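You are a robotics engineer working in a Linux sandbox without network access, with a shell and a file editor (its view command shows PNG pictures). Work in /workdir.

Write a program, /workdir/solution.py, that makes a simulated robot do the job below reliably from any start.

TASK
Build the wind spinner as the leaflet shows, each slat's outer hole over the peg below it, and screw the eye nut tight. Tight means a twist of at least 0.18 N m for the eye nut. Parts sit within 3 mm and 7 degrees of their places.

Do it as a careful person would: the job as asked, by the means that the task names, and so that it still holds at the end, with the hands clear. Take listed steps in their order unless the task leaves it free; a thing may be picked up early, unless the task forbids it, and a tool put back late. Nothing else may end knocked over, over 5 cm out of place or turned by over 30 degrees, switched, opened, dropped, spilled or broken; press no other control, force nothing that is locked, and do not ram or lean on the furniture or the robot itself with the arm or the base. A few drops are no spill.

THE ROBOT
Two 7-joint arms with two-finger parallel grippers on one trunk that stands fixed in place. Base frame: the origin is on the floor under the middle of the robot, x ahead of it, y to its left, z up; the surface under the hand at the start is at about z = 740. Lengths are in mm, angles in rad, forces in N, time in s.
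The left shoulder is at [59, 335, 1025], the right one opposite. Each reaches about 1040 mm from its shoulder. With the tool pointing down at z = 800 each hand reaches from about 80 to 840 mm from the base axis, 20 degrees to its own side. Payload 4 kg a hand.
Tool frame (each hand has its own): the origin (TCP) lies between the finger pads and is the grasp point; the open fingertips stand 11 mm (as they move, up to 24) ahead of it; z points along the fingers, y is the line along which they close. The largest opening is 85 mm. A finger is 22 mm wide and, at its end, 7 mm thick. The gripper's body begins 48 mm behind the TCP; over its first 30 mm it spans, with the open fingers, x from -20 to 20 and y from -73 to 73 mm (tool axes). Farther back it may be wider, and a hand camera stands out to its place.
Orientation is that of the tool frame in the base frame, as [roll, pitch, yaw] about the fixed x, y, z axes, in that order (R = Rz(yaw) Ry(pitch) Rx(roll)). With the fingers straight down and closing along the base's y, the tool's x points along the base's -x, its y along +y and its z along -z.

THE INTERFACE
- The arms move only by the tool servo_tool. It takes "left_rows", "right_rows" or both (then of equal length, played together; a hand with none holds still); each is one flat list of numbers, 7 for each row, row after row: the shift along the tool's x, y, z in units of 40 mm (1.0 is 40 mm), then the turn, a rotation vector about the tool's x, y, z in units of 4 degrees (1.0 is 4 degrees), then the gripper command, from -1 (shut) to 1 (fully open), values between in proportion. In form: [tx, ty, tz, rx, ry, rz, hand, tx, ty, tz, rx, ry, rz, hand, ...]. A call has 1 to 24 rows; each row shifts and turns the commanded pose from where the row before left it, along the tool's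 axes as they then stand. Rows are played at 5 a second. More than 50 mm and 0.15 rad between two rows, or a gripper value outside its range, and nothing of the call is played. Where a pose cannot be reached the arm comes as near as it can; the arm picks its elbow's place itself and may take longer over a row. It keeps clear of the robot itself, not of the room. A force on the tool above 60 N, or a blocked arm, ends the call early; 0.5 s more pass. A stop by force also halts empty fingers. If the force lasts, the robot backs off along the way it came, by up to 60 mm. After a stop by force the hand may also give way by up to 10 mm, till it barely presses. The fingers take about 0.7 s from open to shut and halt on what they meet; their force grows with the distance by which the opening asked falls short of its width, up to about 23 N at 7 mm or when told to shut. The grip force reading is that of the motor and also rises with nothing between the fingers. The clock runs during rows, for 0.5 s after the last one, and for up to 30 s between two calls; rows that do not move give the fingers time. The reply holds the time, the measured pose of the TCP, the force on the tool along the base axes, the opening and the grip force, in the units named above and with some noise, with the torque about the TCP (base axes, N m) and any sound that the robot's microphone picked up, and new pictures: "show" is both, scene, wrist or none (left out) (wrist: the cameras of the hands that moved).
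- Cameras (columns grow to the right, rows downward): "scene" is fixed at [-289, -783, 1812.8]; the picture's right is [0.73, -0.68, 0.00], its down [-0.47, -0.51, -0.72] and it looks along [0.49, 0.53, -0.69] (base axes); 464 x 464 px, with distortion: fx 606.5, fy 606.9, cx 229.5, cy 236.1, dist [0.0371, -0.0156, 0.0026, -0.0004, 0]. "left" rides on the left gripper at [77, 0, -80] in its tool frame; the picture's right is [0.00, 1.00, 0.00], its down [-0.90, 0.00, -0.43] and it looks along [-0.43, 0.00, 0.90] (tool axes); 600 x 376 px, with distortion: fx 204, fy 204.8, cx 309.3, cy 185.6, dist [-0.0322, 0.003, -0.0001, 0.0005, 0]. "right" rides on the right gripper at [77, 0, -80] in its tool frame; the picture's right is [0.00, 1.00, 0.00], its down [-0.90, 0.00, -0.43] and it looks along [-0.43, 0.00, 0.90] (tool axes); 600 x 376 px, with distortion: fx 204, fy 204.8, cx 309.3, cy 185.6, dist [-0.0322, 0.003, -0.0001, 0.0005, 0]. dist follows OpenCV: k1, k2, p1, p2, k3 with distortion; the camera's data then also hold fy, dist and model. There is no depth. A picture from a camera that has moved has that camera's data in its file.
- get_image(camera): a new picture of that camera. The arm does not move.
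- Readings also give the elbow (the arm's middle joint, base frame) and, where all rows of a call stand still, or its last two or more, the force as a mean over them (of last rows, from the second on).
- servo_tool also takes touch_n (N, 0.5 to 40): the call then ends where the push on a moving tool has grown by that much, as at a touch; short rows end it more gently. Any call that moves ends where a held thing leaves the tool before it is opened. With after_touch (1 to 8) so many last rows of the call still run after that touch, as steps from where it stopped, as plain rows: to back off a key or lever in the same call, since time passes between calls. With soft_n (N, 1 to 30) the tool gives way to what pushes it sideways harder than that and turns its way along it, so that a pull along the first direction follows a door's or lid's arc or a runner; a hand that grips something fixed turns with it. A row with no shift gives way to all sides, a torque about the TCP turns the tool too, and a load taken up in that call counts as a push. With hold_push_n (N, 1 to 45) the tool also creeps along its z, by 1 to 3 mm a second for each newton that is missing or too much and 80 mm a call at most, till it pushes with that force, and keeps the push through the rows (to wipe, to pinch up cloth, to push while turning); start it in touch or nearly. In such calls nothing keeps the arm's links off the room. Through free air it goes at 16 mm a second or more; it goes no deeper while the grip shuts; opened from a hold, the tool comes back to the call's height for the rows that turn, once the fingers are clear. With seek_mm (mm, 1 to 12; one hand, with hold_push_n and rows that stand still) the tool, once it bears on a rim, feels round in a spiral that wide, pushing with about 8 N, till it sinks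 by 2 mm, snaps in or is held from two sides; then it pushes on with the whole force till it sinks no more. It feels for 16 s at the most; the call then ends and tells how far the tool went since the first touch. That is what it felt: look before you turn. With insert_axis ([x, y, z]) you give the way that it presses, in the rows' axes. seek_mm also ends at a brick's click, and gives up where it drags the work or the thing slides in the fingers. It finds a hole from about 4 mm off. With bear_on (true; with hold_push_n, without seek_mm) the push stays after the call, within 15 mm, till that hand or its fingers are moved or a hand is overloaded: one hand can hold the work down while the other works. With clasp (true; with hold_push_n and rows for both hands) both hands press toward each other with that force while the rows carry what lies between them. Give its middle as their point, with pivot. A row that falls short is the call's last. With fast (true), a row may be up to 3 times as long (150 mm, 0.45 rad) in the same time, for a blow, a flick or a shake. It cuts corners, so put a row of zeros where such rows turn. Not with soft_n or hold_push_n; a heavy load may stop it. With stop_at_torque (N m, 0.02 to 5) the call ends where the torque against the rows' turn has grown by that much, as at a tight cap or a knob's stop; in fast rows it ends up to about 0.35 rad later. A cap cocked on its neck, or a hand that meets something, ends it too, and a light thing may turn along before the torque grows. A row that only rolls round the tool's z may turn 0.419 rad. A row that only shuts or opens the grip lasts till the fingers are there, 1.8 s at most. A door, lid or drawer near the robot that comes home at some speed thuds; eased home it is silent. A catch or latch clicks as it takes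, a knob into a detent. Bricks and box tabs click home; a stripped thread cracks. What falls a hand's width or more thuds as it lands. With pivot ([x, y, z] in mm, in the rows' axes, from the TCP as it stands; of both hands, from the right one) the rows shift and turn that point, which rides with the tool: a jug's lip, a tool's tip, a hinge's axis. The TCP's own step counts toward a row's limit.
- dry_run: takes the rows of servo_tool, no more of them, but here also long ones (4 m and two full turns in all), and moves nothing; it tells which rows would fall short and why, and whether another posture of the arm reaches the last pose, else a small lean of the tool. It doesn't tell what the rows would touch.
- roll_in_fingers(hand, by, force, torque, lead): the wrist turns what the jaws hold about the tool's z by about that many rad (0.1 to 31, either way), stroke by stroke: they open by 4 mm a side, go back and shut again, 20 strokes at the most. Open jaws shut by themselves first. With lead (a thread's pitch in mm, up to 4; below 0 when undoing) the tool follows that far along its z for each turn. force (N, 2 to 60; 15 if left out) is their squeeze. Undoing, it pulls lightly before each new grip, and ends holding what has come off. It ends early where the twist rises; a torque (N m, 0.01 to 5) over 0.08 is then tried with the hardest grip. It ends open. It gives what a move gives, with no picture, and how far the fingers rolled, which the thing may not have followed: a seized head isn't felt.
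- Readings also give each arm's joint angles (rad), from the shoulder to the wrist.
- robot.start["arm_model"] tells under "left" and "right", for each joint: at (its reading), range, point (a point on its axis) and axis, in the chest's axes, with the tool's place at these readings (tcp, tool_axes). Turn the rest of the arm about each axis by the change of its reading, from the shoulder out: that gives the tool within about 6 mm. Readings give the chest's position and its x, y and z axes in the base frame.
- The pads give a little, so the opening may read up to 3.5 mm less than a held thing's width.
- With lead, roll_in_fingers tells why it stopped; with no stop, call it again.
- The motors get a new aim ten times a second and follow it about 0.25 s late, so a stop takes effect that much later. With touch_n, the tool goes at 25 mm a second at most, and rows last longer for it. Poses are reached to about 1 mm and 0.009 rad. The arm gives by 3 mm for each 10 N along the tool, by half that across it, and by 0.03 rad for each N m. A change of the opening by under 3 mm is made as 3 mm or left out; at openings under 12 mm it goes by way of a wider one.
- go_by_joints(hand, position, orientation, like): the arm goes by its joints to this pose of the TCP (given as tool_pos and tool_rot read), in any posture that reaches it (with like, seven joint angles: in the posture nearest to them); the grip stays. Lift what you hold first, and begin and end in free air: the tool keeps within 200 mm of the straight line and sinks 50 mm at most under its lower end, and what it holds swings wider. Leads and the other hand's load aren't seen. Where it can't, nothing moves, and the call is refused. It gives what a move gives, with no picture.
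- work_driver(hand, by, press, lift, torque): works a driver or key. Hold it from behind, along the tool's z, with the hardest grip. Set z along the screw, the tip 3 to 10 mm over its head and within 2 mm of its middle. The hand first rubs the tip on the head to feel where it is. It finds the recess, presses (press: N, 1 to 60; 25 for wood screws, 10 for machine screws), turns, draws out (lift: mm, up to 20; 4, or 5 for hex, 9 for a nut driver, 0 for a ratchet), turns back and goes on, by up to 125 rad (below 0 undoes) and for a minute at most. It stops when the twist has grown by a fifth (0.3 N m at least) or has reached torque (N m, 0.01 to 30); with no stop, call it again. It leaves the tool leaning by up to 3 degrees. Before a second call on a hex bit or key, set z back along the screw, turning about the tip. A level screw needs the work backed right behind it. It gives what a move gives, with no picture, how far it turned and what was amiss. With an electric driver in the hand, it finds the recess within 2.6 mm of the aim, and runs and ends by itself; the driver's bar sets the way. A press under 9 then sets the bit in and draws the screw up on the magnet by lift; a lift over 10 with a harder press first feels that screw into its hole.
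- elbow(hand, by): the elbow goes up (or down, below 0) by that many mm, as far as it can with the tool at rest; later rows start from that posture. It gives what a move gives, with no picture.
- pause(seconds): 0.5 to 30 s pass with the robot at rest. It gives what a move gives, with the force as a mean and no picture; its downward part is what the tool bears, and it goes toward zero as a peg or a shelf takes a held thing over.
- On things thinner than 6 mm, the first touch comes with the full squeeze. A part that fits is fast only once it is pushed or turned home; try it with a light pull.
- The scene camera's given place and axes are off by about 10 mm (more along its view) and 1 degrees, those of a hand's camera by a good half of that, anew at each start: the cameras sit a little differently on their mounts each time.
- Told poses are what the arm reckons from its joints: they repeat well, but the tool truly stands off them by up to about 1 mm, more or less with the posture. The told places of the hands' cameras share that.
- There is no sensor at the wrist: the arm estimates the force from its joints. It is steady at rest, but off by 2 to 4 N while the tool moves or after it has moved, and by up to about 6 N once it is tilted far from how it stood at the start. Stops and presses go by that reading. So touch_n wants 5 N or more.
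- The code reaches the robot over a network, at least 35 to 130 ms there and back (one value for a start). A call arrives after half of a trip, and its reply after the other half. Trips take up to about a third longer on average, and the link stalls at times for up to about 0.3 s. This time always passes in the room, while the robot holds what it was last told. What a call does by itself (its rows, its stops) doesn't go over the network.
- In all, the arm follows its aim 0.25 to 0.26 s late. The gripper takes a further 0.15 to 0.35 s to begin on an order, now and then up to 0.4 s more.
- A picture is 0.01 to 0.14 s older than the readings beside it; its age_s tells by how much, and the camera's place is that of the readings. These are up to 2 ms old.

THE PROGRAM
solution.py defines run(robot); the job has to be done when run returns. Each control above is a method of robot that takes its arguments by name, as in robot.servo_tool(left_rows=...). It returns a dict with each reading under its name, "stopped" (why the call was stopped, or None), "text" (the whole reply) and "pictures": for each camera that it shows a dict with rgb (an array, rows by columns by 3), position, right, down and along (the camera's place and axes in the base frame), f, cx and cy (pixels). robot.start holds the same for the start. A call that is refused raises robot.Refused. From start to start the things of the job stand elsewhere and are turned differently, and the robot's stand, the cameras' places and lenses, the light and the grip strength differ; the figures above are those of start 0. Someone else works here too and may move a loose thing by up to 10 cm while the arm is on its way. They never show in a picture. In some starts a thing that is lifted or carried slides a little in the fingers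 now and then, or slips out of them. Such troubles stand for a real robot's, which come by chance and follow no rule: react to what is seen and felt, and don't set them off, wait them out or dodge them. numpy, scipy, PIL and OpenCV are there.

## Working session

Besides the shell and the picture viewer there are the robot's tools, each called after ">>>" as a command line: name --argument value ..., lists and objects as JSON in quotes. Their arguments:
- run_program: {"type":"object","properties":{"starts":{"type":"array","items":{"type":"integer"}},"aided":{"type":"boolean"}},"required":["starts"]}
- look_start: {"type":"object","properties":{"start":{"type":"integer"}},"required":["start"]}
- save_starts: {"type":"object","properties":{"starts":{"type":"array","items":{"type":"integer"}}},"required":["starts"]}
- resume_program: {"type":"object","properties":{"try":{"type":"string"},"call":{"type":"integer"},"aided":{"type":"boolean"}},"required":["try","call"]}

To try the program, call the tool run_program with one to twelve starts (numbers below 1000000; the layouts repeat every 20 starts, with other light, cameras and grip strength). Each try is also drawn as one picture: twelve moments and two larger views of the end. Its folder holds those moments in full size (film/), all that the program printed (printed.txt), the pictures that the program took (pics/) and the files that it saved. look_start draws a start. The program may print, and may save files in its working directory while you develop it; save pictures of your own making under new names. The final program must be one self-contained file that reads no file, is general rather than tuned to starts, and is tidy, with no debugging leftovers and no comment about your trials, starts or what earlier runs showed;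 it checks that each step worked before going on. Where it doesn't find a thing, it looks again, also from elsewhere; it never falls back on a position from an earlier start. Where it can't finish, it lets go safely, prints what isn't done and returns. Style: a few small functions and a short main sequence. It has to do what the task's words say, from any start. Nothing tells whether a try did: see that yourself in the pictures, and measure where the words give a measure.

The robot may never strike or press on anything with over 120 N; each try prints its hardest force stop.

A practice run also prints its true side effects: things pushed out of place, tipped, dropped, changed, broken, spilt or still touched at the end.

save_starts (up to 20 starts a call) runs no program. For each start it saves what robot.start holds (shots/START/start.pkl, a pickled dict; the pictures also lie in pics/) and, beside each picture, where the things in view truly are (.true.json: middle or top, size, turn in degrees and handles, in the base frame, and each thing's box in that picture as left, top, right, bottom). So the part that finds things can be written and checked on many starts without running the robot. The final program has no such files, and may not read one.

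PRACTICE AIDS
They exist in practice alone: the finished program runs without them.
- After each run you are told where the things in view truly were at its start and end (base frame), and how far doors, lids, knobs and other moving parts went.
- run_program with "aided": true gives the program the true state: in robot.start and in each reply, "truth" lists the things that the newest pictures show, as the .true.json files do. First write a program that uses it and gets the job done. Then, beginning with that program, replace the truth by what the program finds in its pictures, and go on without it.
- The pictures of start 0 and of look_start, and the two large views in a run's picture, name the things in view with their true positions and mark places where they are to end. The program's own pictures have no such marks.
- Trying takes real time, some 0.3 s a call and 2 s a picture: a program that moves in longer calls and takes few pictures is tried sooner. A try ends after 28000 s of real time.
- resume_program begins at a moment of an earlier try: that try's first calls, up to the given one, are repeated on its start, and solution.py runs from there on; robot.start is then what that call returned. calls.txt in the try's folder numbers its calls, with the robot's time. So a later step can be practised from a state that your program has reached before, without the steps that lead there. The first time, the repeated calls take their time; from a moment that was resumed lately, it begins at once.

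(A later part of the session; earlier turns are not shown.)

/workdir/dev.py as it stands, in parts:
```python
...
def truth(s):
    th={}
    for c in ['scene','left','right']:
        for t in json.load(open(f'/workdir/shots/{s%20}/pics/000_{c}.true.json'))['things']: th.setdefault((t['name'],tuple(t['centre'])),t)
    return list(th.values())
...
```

```bash
cd /workdir; cat src/h_act.py
```

```text
# ---------------------------------------------------------------- picking up and laying down

def come_to(bench, way, *path):
    hand, at = way.hand, way.T @ way.grasp.pose
    bench.park(bench.other(hand))
    if not bench.travel(hand, way.entry, at, at @ shift(z=-HOVER), way.lift):
        raise Mishap(f'the {hand.name} hand found no way')
    hand.must_go(*path)


def close_in(bench, part, way):
    """Measures the part again from just before it. Gives the way to it, or None if that has to be planned anew."""
    hand, grasp, before = way.hand, way.grasp, part.T
    hand.gap = 85
    come_to(bench, way, part.T @ grasp.pose @ shift(z=-HOVER))
    views, covers = [hand.look()], bench.covers()
    seen = best_fit([part.at(part.T)], views, covers, COARSE[2:] + FINE, (4, 4, 0.5, 0.5, 0.5, 4))
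    if not (seen and has_colour(seen, views, covers)):
        raise Mishap(f'the {part.name} part is not where it was')
    part.T = seen.T
    if part.name in LENGTH:
        orient(part, part.views + views)
    better = norm(offset(before, part.T)[3:]) < 0.5 and access(bench, hand, part, part.T, grasp)
    return better or hand.must_go(way.entry)


def pick(bench, part, way):
    """Takes the part and lifts it. Tells whether it has."""
    way = close_in(bench, part, way)
    if not way:
        return False
    hand, at = way.hand, part.T @ way.grasp.pose
    bench.failed.append(at)     # till it has worked
    hand.set_gap(way.opening)
    hand.take(part, way.grasp)
    if hand.feel(way.lift, 15, stride=45) > 4:
        hand.feel(at, 7)
        hand.release(way.opening)
        raise Mishap(f'the {part.name} part does not come up')
    bench.failed.pop()
    bench.loose.remove(part)
    hand.way_back = [] if bench.on_rod(part.T) else [way]
    hand.must_go(way.entry)
    return True


def let_go(hand, way):
    """Opens the fingers and draws back to where the hand sees the part."""
    hand.release(way.opening)
    hand.must_go(hand.aim @ shift(z=-HOVER))
    hand.set_gap(85)
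    return hand.look()


def lay_down(bench, hand):
    """Lays the load down upright in a free place, or else back where it lay."""
    part = hand.load
    for way in itertools.chain(itertools.islice(free_places(bench, hand), 3), hand.way_back):
        at = way.T @ inv(hand.grip)
        come_to(bench, way, way.lift)
        if hand.feel(raised(at, -5), 7) < 15:
            part.T, part.views = way.T, [let_go(hand, way)]
            bench.loose.append(part)
            hand.must_go(way.entry)
            if not best_fit([part], part.views, bench.covers(), COARSE + FINE, (6, 6, 0.01, 0.01, 0.01, 6)):
                raise Mishap(f'the {part.name} part did not stay as it was laid down')
            return
        hand.must_go(way.lift, way.entry)
    put_aside(bench, hand)
    raise Mishap(f'the {part.name} part could not be laid down as planned')


def put_aside(bench, hand):
    """Lowers whatever the fingers hold, by feel, onto the emptiest part of the board."""
    things = [*boxes_of(bench.loose + bench.spinner()), bench.leaflet()]
    spots = [bench.board.T @ shift(x, y, 24) @ tool(yaw) for x, y, yaw in grid(range(-280, 281, 40), (-50, 0, 50), (0, 90))]
    spot = max((T for T in spots if hand.arm.room(T, raised(T, 250)) > 0), key=lambda T: clearance(hand.boxes(T), things))
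    bench.park(bench.other(hand))
    if bench.travel(hand, raised(spot, 250), spot):
        hand.feel(spot, 7, stride=10)
        hand.release(85)
        hand.go(raised(spot, 250))


def hand_over(bench, giver):
    part, taker = giver.load, bench.other(giver)
    giver.look()
    T, grasp = meeting(bench, giver, part, Grasp(inv(giver.grip), giver.width)) or (None, None)
    if not (grasp and bench.travel(giver, T @ inv(giver.grip))):
        raise Mishap('the hands cannot meet')
    giver.look()
    part.T = giver.pose @ giver.grip
    at = part.T @ grasp.pose
    taker.set_gap(grasp.width + 16)
    if not bench.travel(taker, at @ shift(z=-HOVER - 40), at):
        raise Mishap('the hands cannot meet')
    taker.take(part, grasp)
    giver.release(giver.width + 16)
    giver.must_go(giver.aim @ shift(z=-HOVER - 40))
    return taker


def examine(bench, part):
    """Measures the part from close above."""
    above = inv(part.T) @ pose(part.T[:3, 3]) @ shift(z=45)
    grasps = [Grasp(above @ tool(yaw), 69) for yaw in range(0, 360, 45)]
    way = best(access(bench, hand, part, part.T, grasp) for hand in bench.hands for grasp in grasps)
    if way and close_in(bench, part, way):
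        way.hand.must_go(way.entry)


def rearrange(bench, wanted):
    """Takes the part up anyhow and lays it down upright in a free place; if it is hemmed in, one of its neighbours."""
    if wanted.name in LENGTH and tilt(wanted.T) > 25:
        examine(bench, wanted)
    gaps = {part: clearance(part.boxes(), wanted.boxes()) for part in bench.loose if part is not wanted}
    for part in [wanted, *sorted((part for part in gaps if gaps[part] < 30), key=gaps.get)]:
        way = any_pick(bench, part)
        if way:
            break
    else:
        bench.failed.clear()
        raise Mishap(f'no hand can get at the {wanted.name} part')
    if pick(bench, part, way):
        hand = way.hand if from_above(way.grasp) else hand_over(bench, way.hand)
        bench.park(bench.other(hand))
        hand.look()
        lay_down(bench, hand)


# ---------------------------------------------------------------- work on the rod

# shifts to try, one after the other, when a hole does not meet the rod at once
PROBES = [(0, 0), (1.4, 0), (-1.4, 0), (0, 1.4), (0, -1.4), (2.8, 0), (-2.8, 0),
          (1.6, 2), (-1.6, 2), (1.6, -2), (-1.6, -2)]
TIGHT = 0.3     # N m; well over the 0.18 that is asked, as the reading is rough
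GIVE = 0.52     # mm by which a pressing hand stays behind its commanded pose, for each newton


def sight_rod(bench, hand):
    """Looks at the rod from both sides. Gives the way to the load's place on it."""
    way = seat_access(bench, hand, hand.load, Grasp(inv(hand.grip), hand.width))
    beside = way and [way.lift @ shift(y=y) for y in (70, 45, 20, 0, -20, -45, -70)]
    beside = way and [T for T in beside if hand.arm.room(T, way.lift) > -0.5]
    if not (beside and bench.travel(hand, beside[0], beside[-1], way.lift, way.T @ way.grasp.pose)):
        raise Mishap('the hand cannot bring the part to the rod')
    views = [hand.look()]
    hand.must_go(beside[-1])
    views.append(hand.look())
    if not bench.follow(views):
        bench.find_spinner(views)
        raise Mishap('the spinner is not where it was')
    seat = bench.planned()[0].T if hand.load.name in LENGTH else pose(bench.planned()[0].T[:3, 3], way.T[:3, :3])
    way = access(bench, hand, hand.load, raised(seat, 1.5), Grasp(inv(hand.grip), hand.width))
    if not way or abs(way.T[:2, 3] - apply(way.T @ way.grasp.pose, [0, 0, tip_reach(hand.width)])[:2]).max() > 12:
        raise Mishap('the part has moved too far in the fingers')
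    return way._replace(T=seat)


def height_over(hand, T):
    return (hand.pose @ hand.grip)[2, 3] - T[2, 3]


def touch_rod(bench, hand, T):
    """Lowers the load onto the rod's end, over T. Tells how far it has sunk below that end."""
    top = bench.over_rod(T, 0)
    if height_over(hand, top) < 4:
        hand.must_go(raised(hand.aim, 5 - height_over(hand, top)))
    hand.must_go(raised(top, 5) @ inv(hand.grip))
    hand.feel(raised(top, -8) @ inv(hand.grip), 7 if hand.load.name == 'nut' else 10, stride=2)
    return -height_over(hand, top)


def slip_on_rod(bench, hand, seat):
    """Feels the hole onto the rod; the nut sinks only a little deeper than beside it. Gives the seat as it was felt."""
    enough = touch_rod(bench, hand, seat @ shift(y=5.5)) + 2 if hand.load.name == 'nut' else 5
    for probe in PROBES:
        if touch_rod(bench, hand, seat @ shift(*probe)) > enough:
            return seat @ shift(*probe)
    hand.must_go(raised(hand.aim, 25))
    raise Mishap('the hole does not meet the rod')


def set_down(hand, seat):
    """Guides the load down the rod, and turns it a little either way till it sinks over the peg."""
    for angle in (0, 2, -2, 4, -4, 0):
        at = seat @ turn('z', angle) @ inv(hand.grip)
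        hand.feel(raised(at, min(PEG_HIGH + 3, height_over(hand, seat) + 4)), 12, stride=45)
        hand.feel(raised(at, -3), 12, stride=2)
        if not hand.holds() or height_over(hand, seat) < 2.8:
            return
    raise Mishap('the part does not sink to its place')


def twist(hand, angle, press, limit):
    """Turns the nut on, bearing down so that the spinner stays put. Gives the angle turned and the torque met."""
    start = hand.aim
    hand.go(*[start] * 4, start @ turn('z', angle / 2), start @ turn('z', angle), swing=9.1,
            hold_push_n=press, stop_at_torque=limit)
    torque = np.inf if 'torque' in (hand.reading['stopped'] or '') else hand.read('moment')[2]
    hand.aim = raised(hand.pose, -GIVE * hand.read('wrist_force')[2])
    hand.go(hand.pose)
    return wrap(heading(start[:, 0]) - heading(hand.pose[:, 0]) - 90) + 90, torque


def put_on_rod(bench, hand):
    way = sight_rod(bench, hand)
    seat = slip_on_rod(bench, hand, way.T)
    if hand.load.name == 'nut':
        twist(hand, 170, 6, 1.5 * TIGHT)
    else:
        set_down(hand, seat)
    found = bench.inspect([let_go(hand, way)])
    hand.must_go(way.entry)
    if not found:
        raise Mishap('the part is not on the rod')


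def screw_down(hand, nut, grasp, seat):
    """Turns the nut stroke by stroke, in short ones once it resists, till it has borne the twist three times."""
    borne = 0
    for _ in range(40):
        back = (90, 180) if hand.arm.winding(hand.read('joint angles')) > 60 else (0,)
        hand.must_go(*(nut.T @ turn('z', angle) @ grasp.pose for angle in back))
        nut.T, height = nut.T @ turn('z', back[-1]), max(nut.T[2, 3] - seat[2, 3], 0)
        hand.grab(nut, grasp)
        angle = 12 if borne else min(90 - hand.arm.winding(hand.read('joint angles')), 180)
        turned, torque = twist(hand, angle, np.interp(height, (4, 6.5), (35, 15)), 1.5 * TIGHT if borne else TIGHT)
        hand.release(46)
        nut.T = raised(nut.T, -min(turned / 360 * PITCH, height)) @ turn('z', -turned)
        torque -= hand.read('moment')[2]
        borne = borne + 1 if torque > TIGHT else borne * (torque > 0.18)
        if borne == 3:
            return
    raise Mishap('the nut does not get tight')


def screw_tight(bench, nut):
    seat = bench.planned()[0].T
    way = best(access(bench, hand, nut, level(nut.T), grasp) for hand in bench.hands for grasp in nut.proper_grasps())
    if not (way and close_in(bench, nut, way)):
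        raise Mishap('no hand can get at the nut')
    nut.T = level(nut.T)
    way.hand.set_gap(46)
    screw_down(way.hand, nut, way.grasp, seat)
    way.hand.must_go(raised(way.hand.aim, HOVER))
    if nut.T[2, 3] > seat[2, 3] + 3:
        raise Mishap('the nut is not down on the bead')
    bench.stack.append(bench.loose.pop())
```

```bash
cd /workdir; cat dbg.py mk.sh lg.sh ed.py par.sh t10.py t17.py rp.py dev.py; ls runs | tail -30
```

```text
# ======== development only
import pickle, time, traceback
np.set_printoptions(suppress=True,linewidth=220,precision=2)
LOG=[]; B=[None]; T0=time.time()
def six(T,U=np.eye(4)): return offset(U,T)*[1,1,1,57.3,57.3,57.3]
def desc(p): return f"{p.name} {p.T[:3,3]} h{heading(p.T[:,0]):.1f} t{tilt(p.T):.1f}"
def say(*a):
    n=NC[0]; t=max(h.reading['time'] for h in B[0].hands) if B[0] else 0
    print(f'[{n} {t:.0f}s r{time.time()-T0:.0f}]',*a,flush=True)
NC=[0]; TR=open('trace.txt','w')
def state(h): return f"{h.name[0]} p{h.pose[:3,3]} F{h.read('wrist_force')} M{h.read('moment')} op{h.read('opening')} gf{h.read('grip_force')} {h.reading['stopped'] or ''}"
class Counted:
    def __init__(s,r): s.r=r; s.start=r.start; s.Refused=r.Refused
    def __getattr__(s,n):
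        f=getattr(s.r,n)
        def g(**k):
            NC[0]+=1
            try: out=f(**k)
            except s.r.Refused as e: say('REFUSED',n,e); raise
            hs=[h for h in ('left','right') if k.get('hand')==h or f'{h}_rows' in k]
            opts={a:b for a,b in k.items() if a not in('left_rows','right_rows','show','position','orientation','like','hand')}
            for h in hs: TR.write(f"{NC[0]} {out['time']:.1f} {n[:5]} {h[0]} n{len(k.get(h+'_rows',[]))//7} {opts or ''} p{np.array(out[h+'_tool_pos'])} r{np.degrees(out[h+'_tool_rot']).round(1)} F{np.array(out[h+'_wrist_force'])} M{np.array(out[h+'_moment'])} op{out[h+'_opening']} gf{out[h+'_grip_force']} q{np.array(out[h+'_joint angles'])} {out['stopped'] or ''}\n"); TR.flush()
            if out.get('stopped') and 'as was asked' not in str(out['stopped']): say('  stopped:',n,out['stopped'])
            if 'sound' in out.get('text','').lower() or 'thud' in out.get('text','').lower() or 'crack' in out.get('text','').lower(): say('  TEXT',[l for l in out['text'].split('\n') if any(w in l.lower() for w in('sound','thud','crack'))])
            return out
        return g
def wrap_fn(owner,name,after=None,before=None):
    f=owner[name] if isinstance(owner,dict) else getattr(owner,name)
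    def g(*a,**k):
        c=before(*a,**k) if before else None
        r=f(*a,**k)
        if after: after(r,c,*a,**k)
        return r
    owner.__setitem__(name,g) if isinstance(owner,dict) else setattr(owner,name,g)
G=globals()
_look=Hand.look
def look(s):
    g=s.grip if s.load else None
    try: v=_look(s)
    finally:
        d=dict(s.reading['pictures'][s.name]); d.update(hand=s.name,tool=s.pose,opening=float(s.read('opening')),mount=s.mount,call=NC[0],load=s.load and s.load.name,grip=s.grip,grey=s.grey); LOG.append(d)
    if g is not None:
        v2=View(s.reading['pictures'][s.name],s)
        say('   look',len(LOG)-1,'inhand',six(inv(g)@s.grip),'ag',round(agreement(s.load.at(v.tool@s.grip),[v2]),2))
    return v
Hand.look=look
def snap(b,tag=''):
    pickle.dump(dict(hands=[dict(aim=h.aim,gap=h.gap,mount=h.mount,grey=h.grey,ground=h.ground,load=h.load and (h.load.name,h.load.T),grip=h.grip,width=h.width) for h in b.hands],
        board=b.board.T,foot=b.foot.T,rod=b.rod.T,loose=[(p.name,p.T) for p in b.loose],stack=[(p.name,p.T) for p in b.stack]),open(f'snap_{NC[0]}.pkl','wb'))
wrap_fn(Bench,'__init__',lambda r,c,s,robot:B.__setitem__(0,s))
wrap_fn(Bench,'survey',lambda r,c,s:say('survey',len(s.loose),'of',len(s.needed()),desc(s.foot),[desc(p) for p in s.loose if tilt(p.T)>1 or p.T[2,3]<750]))
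wrap_fn(G,'next_step',None,lambda b:(say('== step',len(b.stack),b.needed()[0]),snap(b)))
wrap_fn(G,'pick',lambda r,c,b,p,w:say('  picked',r,'hover fix',six(inv(c)@p.T),state(w.hand)),lambda b,p,w:(say('  pick',desc(p),w.hand.name,f'lean {180-tilt(w.grasp.pose):.0f} w{w.grasp.width} op{w.opening} r{w.rating:.1f}'),p.T)[1])
wrap_fn(Bench,'follow',lambda r,c,s,v,*a:say('   follow',r,'rod moved',(s.rod.T-c[0])[:2,3],'rod-top',(s.rod.T-(s.stack or [s.foot])[-1].T)[:2,3],'turn',round(wrap(heading(s.foot.T[:,0])-c[1]),1)),lambda s,v,*a:(s.rod.T,heading(s.foot.T[:,0])))
wrap_fn(G,'slip_on_rod',lambda r,c,b,h,seat:say('   on rod; probe',(inv(seat)@r)[:2,3],state(h)))
wrap_fn(G,'set_down',lambda r,c,h,seat:say('   set down; calls',NC[0]-c,'height',h.load and round(height_over(h,seat),1),state(h)),lambda h,s:NC[0])
wrap_fn(Bench,'inspect',lambda r,c,s,v:len(s.stack)>c or say('   inspect',r,'NOT STACKED'),lambda s,v:len(s.stack))
wrap_fn(G,'hand_over',lambda r,c,b,g:say('  handed over',state(r)),lambda b,g:say('  hand over'))
wrap_fn(G,'lay_down',lambda r,c,b,h:say('  laid',desc(b.loose[-1])),lambda b,h:say('  lay down'))
wrap_fn(G,'put_aside',None,lambda b,h:say('  put aside'))
wrap_fn(G,'touch_rod',lambda r,c,b,h,T:(h.load.name=='nut' or r<5) and say('    touch',round(r,1),state(h)))
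wrap_fn(G,'twist',lambda r,c,h,a,p,l:(TQ.__setitem__(0,r[1]),say('   twist',round(a),round(p),round(l,2),'->',round(r[0]),r[1],state(h)[:110])))
wrap_fn(G,'screw_down',lambda r,c,h,n,g,s:say('  screwed; height',round(n.T[2,3]-s[2,3],1)),lambda h,n,g,s:say('  screw from',round(n.T[2,3]-s[2,3],1),h.name))
wrap_fn(G,'examine',lambda r,c,b,p:say('  examined',desc(p)),lambda b,p:say('  examine',desc(p)))
wrap_fn(Hand,'release',lambda r,c,s,g:g==46 and say('      borne',round(TQ[0]-s.read('moment')[2],2)))
wrap_fn(Bench,'see_on_rod',lambda r,c,s,v:r and say('   see',r.name,six(inv(s.planned()[0].T)@r.T),round(agreement(r,v,s.covers()),2)))
TQ=[0]
wrap_fn(Hand,'arrive',lambda r,c,s,goal,ran:(not r) and TR.write(f'   not arrived: miss {six(goal,s.pose)}\n'))
def resume(robot,path,call):
    S=pickle.load(open(f'{path}/snap_{call}.pkl','rb')); NC[0]=call
    k=int(path.split('start')[1].split('_')[0])
    if 'arm_model' not in robot.start:
        robot.start={**pickle.load(open(f'{path}/start.pkl','rb')),**robot.start}
    b=Bench(robot)
    for h,d in zip(b.hands,S['hands']):
        for k,v in d.items(): setattr(h,k,v)
        if h.load: h.load=new_part(*h.load)
    b.board,b.foot,b.rod=Board('board',S['board']),Foot('foot',S['foot']),Rod('rod',S['rod'])
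    b.loose=[new_part(*p) for p in S['loose']]; b.stack=[new_part(*p) for p in S['stack']]
    return b
_run=run
def run(robot):
    pickle.dump({k:v for k,v in robot.start.items() if k!='pictures'},open('start.pkl','wb'))
    try: _run(Counted(robot))
    except Exception: traceback.print_exc(); print(traceback.format_exc())
    finally: pickle.dump(LOG,open('log.pkl','wb'))
#!/bin/bash
cat src/[a-y]_*.py dbg.py "$@" > solution.py && python -c "import ast;ast.parse(open('solution.py').read())" && wc -l solution.py
#!/bin/bash
# brief log of a run
grep -v -e ' look ' -e 'as was asked; the comman' -e 'borne' -e 'twist' -e 'follow True' -e 'set down; calls 2' -e 'probe \[-\?0\. \+-\?0\.\]' -e '\]  *see ' -e 'picked True' runs/$1*/printed.txt | sed 's/F\[.*//; s/ r[0-9]*\]/]/' | cut -c1-${2:-170}
def sub(f,a,b):
    f=f if '/' in f or f.endswith('.py') else __import__('glob').glob(f'/workdir/src/{f}_*.py')[0]
    s=open(f).read(); assert s.count(a)==1,(f,s.count(a),a); open(f,'w').write(s.replace(a,b))
#!/bin/bash
OMP_NUM_THREADS=1 python $1 0 1 2 3 4 5 6 7 8 9 > my/o1.txt 2>&1 &
OMP_NUM_THREADS=1 python $1 10 11 12 13 14 15 16 17 18 19 > my/o2.txt 2>&1
wait; cat my/o1.txt my/o2.txt | sed 's/np.float64//g'
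from t9 import *
def gd(g):
    tip=g.pose@shift(z=tip_reach(g.width)); return f'w{g.width:.0f} tip{tip[:3,3].round()} z{g.pose[:3,2].round(1)}'
def sim_rearr(b,p):
    w=any_pick(b,p)
    if not w: return f'<<{p.name} IMPOSSIBLE>> '
    o=f'<{p.name} t{tilt(p.T):.0f} {w.hand.name[0]} r{w.rating:.1f} {gd(w.grasp)} sp{w.opening-w.grasp.width:.0f}'
    h,g=w.hand,w.grasp
    if not from_above(g):
        T,g=meeting(b,h,p,g); h=b.other(h); o+=f' -> {gd(g)}'
    h.load,h.grip,h.width=p,inv(g.pose),g.width
    pl=next(free_places(b,h),None); h.load=None
    if not pl: return o+' NO PLACE>> '
    p.T=pl.T; return o+f' to {p.T[:2,3].round()} r{pl.rating:.1f}> '
for k in map(int,sys.argv[1:]):
    b=bench_of(k); out=f'{k}: '; t=time.time()
    for name in ORDER+['nut']:
        p=min((p for p in b.loose if p.name==name),key=lambda p:norm(p.T[:2,3]-b.rod.T[:2,3]))
        for o in b.loose:
            if o is not p and in_the_way(b,o) and any_pick(b,o): out+='\n      early '+sim_rearr(b,o)
        w=best(direct_picks(b,p,p.T))
        if not w: out+='\n      '+sim_rearr(b,p); w=best(direct_picks(b,p,p.T))
        if w: out+=f'{name[0]}{w.hand.name[0].upper()}{180-tilt(w.grasp.pose):.0f}'+(f'({w.opening-w.grasp.width:.0f})' if w.opening-w.grasp.width<15.9 else '')+' '
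        else: out+=f'{name}-FAIL '
        p.T=b.planned()[0].T; b.loose.remove(p); b.stack.append(p)
    print(out,'t',round(time.time()-t),flush=True)
from rp import *
def why(bench, hand, part, T, grasp, later=()):
    at = T @ grasp.pose
    if at[2, 2] > -0.55 or at[1, 3] * hand.side < -250: return 'dir'
    hover = at @ shift(z=-HOVER)
    entry = raised(hover, max(CRUISE - hover[2, 3], 0))
    entry = entry if hand.arm.room(entry) > -0.5 else pointing_down(entry)
    lift = bench.over_rod(T, 25) @ grasp.pose if bench.on_rod(T) else raised(at, 40)
    room = hand.arm.room(at, lift, *between(hover, entry, 3))
    way_out = between(at, lift, 7) + between(lift, entry, 7)
    carrying = [solid for P in way_out for solid in hand_boxes(P, grasp.width)]
    out=[]
    for spare in (8,5,3):
        opening = min(grasp.width + 2 * spare, 85)
        boxes = [solid for P in between(at, hover, 4) + between(hover, entry, 5) for solid in hand_boxes(P, opening)]
        obs=bench.obstacles(part)
        cl=[clearance(boxes+carrying,[o]) for o in obs]
        out.append((round(min(cl),2),int(np.argmin(cl)),obs[int(np.argmin(cl))][0][:3,3].round()))
    return f'room {room:.2f}',out
if __name__=='__main__':
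  for d,call in (('runs/030_start56',274),('runs/030_start56',636),('runs/030_start45',80),('runs/030_start45',520),('runs/030_start50',80)):
    try: b=bench_at(d,call)
    except Exception as e: print(d,call,e,glob.glob(d+'/snap*')[:40]); continue
    L=logs(d)
    name=b.needed()[0]
    print(d,call,name)
    for i,l in enumerate(L):
        if call<l['call']<call+20 and l['load']:
            h=b.hands[l['hand']=='right']; p=next(p for p in b.loose if p.name==name)
            g=Grasp(inv(l['grip']),28)
            print(i,l['call'],'grasp',g.pose[:3,3],g.pose[:3,2], why(b,h,p,raised(b.planned()[0].T,1.5),g))
    for h in b.hands:
        p=next(p for p in b.loose if p.name==name)
        for g in p.proper_grasps():
            print(h.name,g.pose[:3,3],g.pose[:3,2],why(b,h,p,raised(b.planned()[0].T,1.5),g))
from dev import *
class FakeRobot:
    def __init__(s,k): s.start=pickle.load(open(f'/workdir/shots/{k%20}/start.pkl','rb'))
def restore(b,S):
    for h,d in zip(b.hands,S['hands']):
        for k,v in d.items(): setattr(h,k,v)
        if h.load: h.load=new_part(*h.load)
    b.board,b.foot,b.rod=Board('board',S['board']),Foot('foot',S['foot']),Rod('rod',S['rod'])
    b.loose=[new_part(*p) for p in S['loose']]; b.stack=[new_part(*p) for p in S['stack']]
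    return b
def rundir(n): return glob.glob(f'/workdir/runs/{n:03d}_start{CUR[0]}*')[0]
def bench_at(d,call):
    k=int(d.split('start')[1].split('_')[0].split('/')[0]); return restore(Bench(FakeRobot(k)),pickle.load(open(f'{d}/snap_{call}.pkl','rb')))
def logs(d): return pickle.load(open(f'{d}/log.pkl','rb'))
def view_of(L,i):
    d=L[i]; h=FakeHand(d['hand']); h.mount=d['mount']; h.grey=d['grey']; h.pose=d['tool']; h.opening=d['opening']; return View(d,h)
def six(T,U=np.eye(4)): return offset(U,T)*[1,1,1,57.3,57.3,57.3]
def sheet(ims,cols=2):
    ims=list(ims); ims+=[ims[0]*0]*(-len(ims)%cols)
    cv2.imwrite('/workdir/my/z.png',np.vstack([np.hstack(ims[i:i+cols]) for i in range(0,len(ims),cols)]))
import pickle,json,glob,sys,time
exec(''.join(open(f).read() for f in sorted(glob.glob('/workdir/src/[a-y]_*.py'))))
np.set_printoptions(suppress=True,linewidth=200,precision=2)
class FakeHand:
    def __init__(s,name): s.name=name; s.mount=np.eye(4); s.grey=np.array([95.,95,95]); s.ground=grid(range(300, 580, 8), range(-330, 330, 8), TABLE_Z + 15); s.side=1 if name=='left' else -1; s.shoulder=np.array([59,335*s.side,1025])
    def read(s,w): return s.opening
def mkviews(ds,hands=None):
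    hands=hands or {n:FakeHand(n) for n in ('left','right')}
    out=[]
    for d in ds:
        h=hands[d['hand']]; h.pose=d['tool']; h.opening=d['opening']; out.append(View(d,h))
    return hands,out
def truth(s):
    th={}
    for c in ['scene','left','right']:
        for t in json.load(open(f'/workdir/shots/{s%20}/pics/000_{c}.true.json'))['things']: th.setdefault((t['name'],tuple(t['centre'])),t)
    return list(th.values())
def draw(v,parts,S=2,crop=None,covers=()):
    im=cv2.resize((255*np.clip(v.rgb/2.6,0,1)**0.8).astype(np.uint8)[:,:,::-1],None,fx=S,fy=S,interpolation=cv2.INTER_CUBIC)
    for part in parts:
        P,sl,miss=measure(part,v,2,covers)
        if len(P)==0: continue
        for p,m in zip(v.pixels(P),miss):
            cv2.circle(im,(int((p[0]+.5)*S*16-8),int((p[1]+.5)*S*16-8)),14,(255,255,255) if abs(m)<0.8 else (255,0,255),-1,cv2.LINE_AA,4)
    if crop is not None: im=im[crop[1]*S:crop[3]*S,crop[0]*S:crop[2]*S]
    return im
def desc(p): return f"{p.name:7s} {p.T[:3,3]} head {heading(p.T[:,0]):7.1f} tilt {tilt(p.T):6.1f}"
def mdesc(h): return offset(np.eye(4),h.mount)*[1,1,1,57.3,57.3,57.3]
015_start39
016_start0
017_start0
017_start22
018_start22
019_start22
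020_start22
021_start22
022_start22
023_start0
024_start0
025_start0
026_start0
027_start0
028_start0
029_start0
030_start42
030_start45
030_start50
030_start56
031_start0
032_start0
033_start41
033_start43
033_start46
033_start47
033_start52
033_start53
033_start59
033_start76
```

```bash
cd /workdir; ./lg.sh 033_start46 160 | cut -c1-200 | tail -150
```

```text
[30 79s] survey 12 of 12 foot [ 434.77 -115.43  754.32] h146.2 t0.0 ['yellow [ 613.   -331.64  750.35] h-90.4 t19.3', 'green [649.19 294.04 753.57] h-4.8 t15.4'
[30 79s] == step 0 blue
[30 79s]   pick blue [ 496.22 -344.49  754.32] h101.6 t0.0 right lean 35 w28 op44 r9.3
[47 137s]    on rod; probe [ 0. -0.] r p[ 420.5 -106.3  953. ] 
[54 151s] == step 1 green
[54 151s]   pick green [ 352.04 -361.57  754.32] h87.3 t0.0 right lean 35 w28 op44 r9.8
Trying again: the green part is not where it was.
[92 248s]    inspect False NOT STACKED
[92 248s] survey 11 of 11 foot [ 434.22 -115.25  754.32] h146.3 t0.0 ['yellow [ 615.59 -331.54  754.04] h-90.9 t35.9', 'green [649.42 293.99 753.74] h-4.8 t15.4
[92 248s] == step 1 green
[92 248s]   pick green [ 361.13 -422.07  754.32] h87.4 t0.0 right lean 35 w28 op44 r10.0
[114 306s]    set down; calls 3 height 1.8 r p[ 418.4 -111.3  818.6] 
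[119 313s] == step 2 yellow
[119 313s]   examine yellow [ 615.59 -331.54  754.04] h-90.9 t35.9
[123 329s]   examined yellow [ 613.86 -331.18  754.47] h-90.2 t35.4
Trying again: no hand can get at the yellow part.
[155 420s]    inspect False NOT STACKED
[155 420s] survey 10 of 10 foot [ 433.92 -115.02  754.32] h146.3 t0.0 ['yellow [ 611.68 -330.08  771.01] h-90.1 t147.0', 'green [649.14 293.92 753.95] h-4.8 t15
[155 420s] == step 2 yellow
[155 420s]   examine yellow [ 611.68 -330.08  771.01] h-90.1 t147.0
[159 436s]   examined yellow [ 603.86 -330.66  759.8 ] h90.0 t33.5
[159 436s]   pick yellow [ 603.86 -330.66  759.8 ] h90.0 t33.5 right lean 12 w28 op44 r8.2
[163 444s]   picked False hover fix [  -1.03    2.85   10.56    0.82 -179.59   -0.41] r p[ 641.3 -350.   990.2] 
[163 444s] == step 2 yellow
[163 444s]   examine yellow [ 607.32 -331.64  770.18] h-89.4 t146.2
[167 450s]   examined yellow [ 603.73 -330.58  759.22] h90.0 t34.2
[167 450s]   pick yellow [ 603.73 -330.58  759.22] h90.0 t34.2 right lean 12 w28 op38 r7.2
[171 457s]   picked False hover fix [  -1.42    2.7    10.63    0.96 -179.6    -0.4 ] r p[ 642.5 -350.2  989.5] 
[171 457s] == step 2 yellow
[171 457s]   examine yellow [ 607.48 -331.93  769.53] h-89.3 t145.5
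[175 464s]   examined yellow [ 611.49 -330.75  769.33] h-90.1 t145.3
Trying again: no hand can get at the yellow part.
[207 554s]    inspect False NOT STACKED
[207 554s] survey 10 of 10 foot [ 433.99 -115.    754.32] h146.3 t0.0 ['green [648.66 293.82 754.67] h-4.8 t15.6', 'blue [572.05 350.39 739.32] h170.5 t0.0', 'n
[207 554s] == step 2 yellow
[207 554s]   pick yellow [ 607.41 -330.57  754.32] h-89.9 t0.0 right lean 35 w28 op44 r8.6
[220 580s] REFUSED go_by_joints it found no way there; nothing moved
[232 606s]    set down; calls 3 height 0.6 r p[ 416.3 -117.   833. ] 
[237 613s] == step 3 orange
[237 613s]   pick orange [ 547.28 -350.58  754.32] h90.0 t0.0 right lean 35 w28 op44 r8.3
Trying again: the hand cannot bring the part to the rod.
[247 630s]   lay down
[259 655s]   laid orange [ 527.33 -238.91  754.32] h-90.0 t0.0
[289 738s]    inspect False NOT STACKED
[289 738s]    inspect False NOT STACKED
[289 738s] survey 9 of 9 foot [ 434.12 -115.26  754.32] h146.4 t0.0 ['green [648.7  293.86 754.63] h-4.8 t15.6', 'blue [572.03 350.47 739.32] h170.3 t0.0', 'nut
[289 738s] == step 3 orange
[289 738s]   pick orange [ 528.42 -238.72  754.32] h-89.9 t0.0 left lean 35 w28 op44 r7.6
[301 784s] REFUSED go_by_joints it found no way there; nothing moved
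[313 812s]    set down; calls 3 height 0.5 l p[ 419.7 -121.5  843. ] 
[318 819s]    inspect False NOT STACKED
Trying again: the part is not on the rod.
[353 903s] survey 8 of 8 foot [ 433.3  -115.56  754.32] h146.2 t0.0 ['green [649.21 294.07 753.72] h-4.7 t15.4', 'blue [572.06 350.39 739.32] h170.4 t0.0', 'nut
[353 903s] == step 4 red
[353 903s]   pick nut [399.04 -38.32 768.76] h148.2 t110.1 right lean 90 w23.5 op39.5 r5.8
[362 930s]   hand over
[373 960s]   handed over l p[ 465.3  119.5 1039. ] 
[375 965s]   lay down
[376 965s] REFUSED go_by_joints it found no way there; nothing moved
[388 993s]   laid nut [565.84 199.19 754.33] h-133.9 t0.0
[388 993s] == step 4 red
[388 993s]   pick red [ 414.94 -302.57  754.32] h-97.0 t0.0 right lean 25 w28 op44 r9.8
[409 1036s]    set down; calls 3 height 0.1 r p[ 425.7 -125.   856.7] 
[414 1041s] == step 5 red
[414 1041s]   pick red [486.28 180.81 754.32] h-89.9 t0.0 left lean 25 w28 op44 r9.1
[426 1069s] REFUSED go_by_joints it found no way there; nothing moved
[435 1087s]    on rod; probe [ 0. -0.] l p[ 438.3 -102.3  953.9] 
[438 1094s]    set down; calls 3 height -0.2 l p[ 439.  -102.6  870.1] 
[443 1099s] == step 6 orange
[443 1099s]   pick orange [376.3  219.6  754.32] h88.6 t0.0 left lean 25 w28 op38 r8.4
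[456 1121s] REFUSED go_by_joints it found no way there; nothing moved
[468 1144s]    set down; calls 3 height 0.2 l p[ 434.3 -102.   882.8] 
[473 1149s] == step 7 yellow
[473 1149s]   pick yellow [426.32 170.81 754.33] h90.1 t0.0 left lean 0 w28 op44 r9.3
[493 1180s]    set down; calls 3 height 1.1 l p[ 433.5 -112.8  892.2] 
[498 1185s] == step 8 green
[498 1185s]   pick green [649.21 294.07 753.72] h-4.7 t15.4 left lean 0 w28 op44 r9.5
[508 1205s]   stopped: go_by_joints stopped (left hand): the held thing left the tool; the commanded pose is now the measured one
[508 1205s]   TEXT ['heard: thud']
Trying again: the part has slipped in the fingers.
[544 1295s]    inspect False NOT STACKED
[544 1295s]    inspect False NOT STACKED
[544 1295s] survey 4 of 4 foot [ 435.05 -115.82  754.32] h145.8 t0.0 ['blue [571.88 350.49 739.32] h170.4 t0.0']
[544 1295s] == step 8 green
[544 1295s]   pick green [603.02 134.14 754.32] h-23.1 t0.0 left lean 12 w28 op38 r7.3
[555 1344s]   lay down
[565 1362s]   laid green [448.12 200.36 754.33] h-134.7 t0.0
[565 1362s] == step 8 green
[565 1362s]   pick green [448.12 200.36 754.33] h-134.7 t0.0 left lean 25 w28 op44 r9.3
[585 1395s]    set down; calls 3 height -0.8 l p[ 426.3 -103.5  911.1] 
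[590 1401s] == step 9 blue
[590 1401s]   pick blue [571.88 350.49 739.32] h170.4 t0.0 left lean 12 w28 op44 r8.4
[602 1425s]   lay down
[610 1441s]   laid blue [446.78 198.84 754.33] h-135.5 t0.0
[610 1441s] == step 9 blue
[610 1441s]   pick blue [446.78 198.84 754.33] h-135.5 t0.0 left lean 0 w28 op44 r9.4
[625 1463s]    on rod; probe [ 0. -0.] l p[ 435.6 -115.5  950.4] 
[628 1467s]    set down; calls 3 height -0.5 l p[ 435.8 -115.8  918.1] 
[633 1473s] == step 10 bead
[633 1473s]   pick bead [599.4  104.21 754.32] h0.0 t0.0 left lean 0 w30 op46 r9.3
[650 1511s]    on rod; probe [ 0. -0.] l p[ 435.7 -114.1  950.9] 
[653 1515s]    set down; calls 3 height -0.3 l p[ 435.5 -114.1  932.3] 
[658 1520s] == step 11 nut
[658 1520s]   pick nut [566.18 199.35 754.32] h44.6 t0.0 left lean 0 w6.4 op22.4 r9.4
Trying again: the part has slipped in the fingers.
[672 1556s]   lay down
[683 1574s]   laid nut [446.74 200.58 754.33] h-134.4 t0.0
[714 1658s]    inspect False NOT STACKED
[714 1658s]    inspect False NOT STACKED
[714 1658s] survey 1 of 1 foot [ 434.96 -115.54  754.32] h146.0 t0.0 []
[714 1658s] == step 11 nut
[714 1658s]   pick nut [447.22 201.17 754.32] h-135.4 t0.0 left lean 0 w6.4 op22.4 r9.4
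[742 1726s]    inspect True NOT STACKED
[743 1731s] == step 11 nut
[748 1755s]   screw from 2.9 right
[814 1935s]   stopped: servo_tool stopped in row 13 (right hand): the torque grew by the amount asked; the commanded pose is now the measured one
[819 1943s]   stopped: servo_tool stopped in row 6 (right hand): the torque grew by the amount asked; the commanded pose is now the measured one
[833 1962s]   screwed; height 0.0
The wind spinner is built and its eye nut is tight.
```

```bash
cd /workdir; python - <<'E'
from rp import *
for t in truth(6): print(t['name'],t['centre'],t.get('turn'),t.get('size'))
E
ls runs/033_start46 | head -50; cat t9.py t19.py
```

```text
spinner rod [434.0, -115.0, 845.0] None [80.0, 80.0, 179.0]
blue slat [572.0, 349.0, 750.0] None [80.0, 28.0, 21.0]
green slat [351.0, -361.0, 765.0] None [105.0, 28.0, 21.0]
yellow slat [426.0, 170.0, 765.0] None [130.0, 28.0, 21.0]
orange slat [546.0, -350.0, 765.0] None [155.0, 28.0, 21.0]
red slat [486.0, 180.0, 765.0] None [180.0, 28.0, 21.0]
red slat [414.0, -302.0, 765.0] None [180.0, 28.0, 21.0]
orange slat [376.0, 219.0, 765.0] None [155.0, 28.0, 21.0]
yellow slat [606.0, -330.0, 765.0] None [130.0, 28.0, 21.0]
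green slat [652.0, 293.0, 764.0] None [105.0, 28.0, 21.0]
blue slat [495.0, -344.0, 765.0] None [80.0, 28.0, 21.0]
pine bead [606.0, 120.0, 764.0] None [30.0, 30.0, 18.0]
eye nut [409.0, -21.0, 764.0] None [36.0, 24.0, 44.0]
grey work board [486.0, -80.0, 747.0] None [800.0, 320.0, 15.0]
wind spinner leaflet [748.0, -80.0, 873.0] None [420.0, 193.0, 265.0]
calls.txt
film
film.png
log.pkl
pics
printed.txt
snap_119.pkl
snap_155.pkl
snap_163.pkl
snap_171.pkl
snap_207.pkl
snap_237.pkl
snap_289.pkl
snap_30.pkl
snap_353.pkl
snap_388.pkl
snap_414.pkl
snap_443.pkl
snap_473.pkl
snap_498.pkl
snap_54.pkl
snap_544.pkl
snap_565.pkl
snap_590.pkl
snap_610.pkl
snap_633.pkl
snap_658.pkl
snap_714.pkl
snap_743.pkl
snap_92.pkl
solution.py
start.pkl
trace.txt
from dev import *
from t4 import tcmp
class FakeRobot:
    def __init__(s,k): s.start=pickle.load(open(f'shots/{k}/start.pkl','rb'))
def bench_of(k):
    b=Bench(FakeRobot(k)); m,found=pickle.load(open(f'surv/{k}_found.pkl','rb'))
    mk=lambda n,T:{'board':Board,'foot':Foot,'bead':Bead,'nut':Nut}.get(n,Slat)(n,T)
    P=[mk(*f) for f in found]; b.board,b.foot,b.loose=P[0],P[1],P[2:]; b.rod=Rod('rod',b.foot.T); return b
if __name__=='__main__':
  for k in map(int,sys.argv[1:]):
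    hands,V=mkviews(pickle.load(open(f'surv/{k}.pkl','rb'))); TR=truth(k)
    b=Bench(FakeRobot(k)); b.hands=list(hands.values()); t=time.time(); ok=b.find_all(V)
    print(k,ok,'t',round(time.time()-t),'n',len(b.loose),'z',round(b.board.T[2,3],1))
    for p in [b.board,b.foot]+b.loose:
        d,dh,dt,tt=tcmp(p,TR); ag=agreement(p,best_views(p.T[:3,3],V),b.covers() if p in b.loose else ())
        if norm(d)>2.5 or abs(dh)>2 or abs(dt)>3 or ag<0.55: print('   ',p.name,d,round(dh,1),round(dt,1),'tilt',tt['tilt'],'ag',round(ag,2))
    pickle.dump((dict((n,h.mount) for n,h in hands.items()),[(p.name,p.T) for p in [b.board,b.foot]+b.loose]),open(f'surv/{k}_found.pkl','wb'))
from rp import *
d=sys.argv[1]; L=logs(d); ims=[]
for i in map(int,sys.argv[2:]):
    v=view_of(L,i); p=new_part(L[i]['load'],v.tool@L[i]['grip'])
    ims.append(draw(v,[p],4,(210,90,410,290)))
sheet(ims,len(ims) if len(ims)<4 else 3)
```

```bash
cd /workdir; for s in 41 43 47 76; do echo "=== $s"; ./lg.sh 033_start$s 170 | grep -e Trying -e stopped -e 'picked False' -e 'NOT STA' -e 'REFUSED' -e 'TEXT' -e 'survey' -e 'probe' -e 'set down' -e examine -e 'hand over' -e 'screw'; done
```

```text
=== 41
[30 86s] survey 12 of 12 foot [424.01 -55.76 754.27] h-17.1 t0.0 ['blue [574.56 386.1  739.28] h-4.1 t0.0', 'nut [305.47  48.25 768.18] h18.9 t105.9']
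[52 155s]    set down; calls 3 height -0.2 r p[410.1 -51.2 804.1] 
[77 199s]    set down; calls 3 height -0.0 r p[408.1 -57.2 817.2] 
[103 244s]    set down; calls 3 height -0.2 r p[409.9 -63.  830. ] 
[118 271s]   stopped: servo_tool stopped in row 4 (left hand): the held thing left the tool; the commanded pose is now the measured one
Trying again: the part has slipped in the fingers.
[155 363s]    inspect False NOT STACKED
[155 363s]    inspect False NOT STACKED
[155 363s] survey 9 of 9 foot [422.   -56.77 754.27] h-16.9 t0.0 ['blue [574.52 385.99 739.28] h-4.2 t0.0', 'nut [305.41  48.33 768.4 ] h18.9 t106.0']
[176 419s]    set down; calls 3 height 0.3 l p[414.1 -66.1 843.8] 
[180 423s]    inspect False NOT STACKED
Trying again: the part is not on the rod.
[214 510s] survey 8 of 8 foot [421.39 -57.94 754.27] h-17.0 t0.0 ['blue [574.55 386.16 739.28] h-4.1 t0.0', 'nut [305.26  48.19 768.34] h18.3 t105.7']
[234 553s]    set down; calls 3 height -0.4 r p[419.5 -66.  856.6] 
[258 609s]    set down; calls 3 height -0.1 l p[425.9 -43.3 869.5] 
[284 668s]    set down; calls 3 height -0.2 r p[422.  -44.1 882.6] 
[308 720s]    set down; calls 3 height 0.4 l p[426.5 -56.8 892.4] 
[328 757s]    on rod; probe [ 0. -0.] l p[427.  -57.1 951. ] 
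[331 762s]    set down; calls 3 height 1.7 l p[426.8 -56.9 908.2] 
[398 890s]    set down; calls 3 height -1.5 l p[425.2 -55.7 932. ] 
[412 922s]   hand over
[463 1031s]    inspect True NOT STACKED
[469 1048s]   screw from 2.9 right
[544 1259s]   stopped: servo_tool stopped in row 5 (right hand): the torque grew by the amount asked; the commanded pose is now the measured one
[556 1274s]   stopped: servo_tool stopped in row 7 (right hand): the torque grew by the amount asked; the commanded pose is now the measured one
[568 1289s]   stopped: servo_tool stopped in row 6 (right hand): the torque grew by the amount asked; the commanded pose is now the measured one
[570 1294s]   screwed; height 0.0
=== 43
[64 247s]    inspect False NOT STACKED
[64 247s] survey 12 of 12 foot [397.55 191.92 754.  ] h6.7 t0.0 ['red [563.63 435.22 738.99] h95.7 t0.0', 'nut [234.49 165.45 770.35] h-74.3 t132.5']
[82 313s]    on rod; probe [ 0. -0.] l p[415.1 193.6 953.1] 
[85 322s]    set down; calls 3 height 0.4 l p[414.9 193.8 804.6] 
[110 363s]    set down; calls 3 height -0.0 l p[385.3 185.5 818.9] 
[153 440s]    on rod; probe [ 0. -0.] l p[389.  181.3 953.3] 
[156 447s]    set down; calls 3 height 0.2 l p[388.3 180.8 830.2] 
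[176 474s]    on rod; probe [ 0. -0.] l p[391.9 176.8 952.8] 
[179 482s]    set down; calls 3 height 0.2 l p[392.3 176.8 842.7] 
[226 565s]    set down; calls 3 height -0.1 l p[397.9 179.9 856.3] 
[244 595s] REFUSED go_by_joints it found no way there; nothing moved
[256 620s]    set down; calls 3 height -0.4 l p[402.5 179.4 868.5] 
[274 648s] REFUSED go_by_joints it found no way there; nothing moved
Trying again: the part does not sink to its place.
[339 786s]    inspect False NOT STACKED
[339 786s]    inspect False NOT STACKED
[339 786s] survey 6 of 6 foot [395.14 191.09 754.  ] h6.7 t0.0 ['nut [234.2  165.43 770.24] h-72.8 t132.8']
[360 845s]    set down; calls 3 height -0.2 l p[405.8 182.7 881.2] 
[381 884s]    on rod; probe [ 0. -0.] r p[409.1 185.1 954.5] 
[384 889s]    set down; calls 3 height 0.0 r p[409.3 185.1 896.6] 
[410 946s]    on rod; probe [1.4 0. ] l p[400.1 192.  950.9] 
[413 951s]    set down; calls 3 height -1.6 l p[400.5 192.1 905. ] 
[436 994s]    set down; calls 3 height -1.3 l p[400.7 191.7 921. ] 
[459 1028s]    set down; calls 3 height -0.8 l p[397.9 190.6 931.4] 
[474 1057s]   hand over
[505 1121s]   picked False hover fix [ 0.09  0.07 -0.16 -0.28  0.09  1.15] l p[462.8 268.7 990.2] 
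[552 1190s]    inspect True NOT STACKED
[558 1211s]   screw from 1.4 left
[627 1399s]   stopped: servo_tool stopped in row 8 (left hand): the torque grew by the amount asked; the commanded pose is now the measured one
[632 1407s]   stopped: servo_tool stopped in row 6 (left hand): the torque grew by the amount asked; the commanded pose is now the measured one
[637 1413s]   stopped: servo_tool stopped in row 6 (left hand): the torque grew by the amount asked; the commanded pose is now the measured one
[639 1417s]   screwed; height 0.0
=== 47
[30 77s] survey 12 of 12 foot [376.41  29.51 753.6 ] h169.2 t0.0 ['nut [428.85 -84.69 768.06] h34.0 t104.7']
[47 132s]    on rod; probe [ 0. -0.] r p[361.5  32.2 951.4] 
[50 141s]    set down; calls 3 height 1.2 r p[361.2  32.  803.5] 
[76 182s]    set down; calls 3 height 0.9 r p[361.7  26.9 816.8] 
[102 237s]    set down; calls 3 height 1.7 l p[363.3  21.8 830.6] 
[128 276s]    set down; calls 3 height 1.0 l p[366.9  17.3 842.9] 
Trying again: the fingers did not close on the red part.
[176 388s]    inspect False NOT STACKED
[176 388s] survey 8 of 8 foot [374.26  28.85 753.6 ] h169.1 t0.0 ['nut [428.78 -84.73 767.82] h34.4 t104.1']
[195 442s]    set down; calls 3 height -0.3 l p[381.4  41.3 855.2] 
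[221 496s]    set down; calls 3 height 0.4 r p[377.2  17.  868.9] 
[252 547s]   stopped: servo_tool stopped in row 1 (right hand): the held thing left the tool; the commanded pose is now the measured one
Trying again: the part has slipped in the fingers.
[289 639s]    inspect False NOT STACKED
[289 639s]    inspect False NOT STACKED
[289 639s] survey 6 of 6 foot [375.17  28.52 753.6 ] h169.2 t0.0 ['nut [428.81 -84.75 767.96] h34.9 t104.5']
[309 686s]    set down; calls 3 height 0.0 r p[372.7  40.1 881.4] 
[332 733s]    set down; calls 3 height -0.1 r p[375.8  30.7 892.9] 
[358 779s]    set down; calls 3 height -0.2 l p[375.8  28.9 904.4] 
[376 814s]   stopped: go_by_joints stopped (left hand): the held thing left the tool; the commanded pose is now the measured one
[376 814s]   TEXT ['heard: thud']
Trying again: the part has slipped in the fingers.
[413 912s]    inspect False NOT STACKED
[413 912s]    inspect False NOT STACKED
[413 912s] survey 3 of 3 foot [375.09  28.19 753.6 ] h168.5 t0.0 ['nut [428.69 -84.98 768.37] h35.2 t105.4']
[432 971s]    set down; calls 3 height -1.2 l p[379.6  29.4 917.7] 
[459 1016s]    set down; calls 3 height -1.1 l p[376.3  29.8 931.9] 
[474 1046s]   hand over
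[524 1140s]    inspect True NOT STACKED
[529 1149s]   screw from 3.1 left
[550 1199s]   stopped: servo_tool stopped in row 11 (left hand): the torque grew by the amount asked; the commanded pose is now the measured one
[583 1278s]   stopped: servo_tool stopped in row 11 (left hand): the torque grew by the amount asked; the commanded pose is now the measured one
[617 1359s]   stopped: servo_tool stopped in row 11 (left hand): the torque grew by the amount asked; the commanded pose is now the measured one
[622 1367s]   stopped: servo_tool stopped in row 6 (left hand): the torque grew by the amount asked; the commanded pose is now the measured one
[627 1373s]   stopped: servo_tool stopped in row 6 (left hand): the torque grew by the amount asked; the commanded pose is now the measured one
[629 1378s]   screwed; height 0.0
=== 76
[62 228s]    inspect False NOT STACKED
[62 228s] survey 12 of 12 foot [475.18 130.12 754.05] h-137.4 t0.0 ['yellow [633.71 497.53 759.11] h146.3 t146.0', 'blue [653.44 405.7  751.69] h1.0 t17.9', 'nut [550.73 
[82 290s]    set down; calls 3 height 0.1 r p[464.7 119.  803.7] 
[109 350s]    set down; calls 3 height 0.7 l p[483.3 143.8 817.1] 
[136 408s]    set down; calls 3 height 0.6 r p[474.1 114.8 830. ] 
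[162 463s]    set down; calls 3 height 0.9 l p[472.5 145.2 843.6] 
[176 492s]   hand over
[219 580s]    set down; calls 3 height 0.4 l p[482.2 120.2 856.9] 
[243 624s]    set down; calls 3 height 0.4 r p[466.9 136.5 868.7] 
[261 654s] REFUSED go_by_joints it found no way there; nothing moved
[273 680s]    set down; calls 3 height -0.2 r p[461.3 134.3 882.3] 
[278 686s]   examine yellow [633.71 497.53 759.11] h146.3 t146.0
[283 708s]   examined yellow [630.36 492.   748.4 ] h-33.6 t34.1
[326 790s]    set down; calls 3 height 0.9 l p[486.3 129.7 895.1] 
[347 838s]    on rod; probe [ 0. -0.] r p[477.6 130.5 951.1] 
[350 843s]    set down; calls 3 height -1.0 r p[477.4 130.4 905.3] 
[376 900s]    set down; calls 3 height 0.5 l p[485.7 138.6 921.1] 
[399 951s]    set down; calls 3 height 0.2 l p[475.8 128.9 932. ] 
[434 1025s]    inspect True NOT STACKED
[441 1050s]   screw from 5.2 left
[519 1252s]   stopped: servo_tool stopped in row 6 (left hand): the torque grew by the amount asked; the commanded pose is now the measured one
[531 1268s]   stopped: servo_tool stopped in row 6 (left hand): the torque grew by the amount asked; the commanded pose is now the measured one
[533 1272s]   screwed; height 0.0
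```

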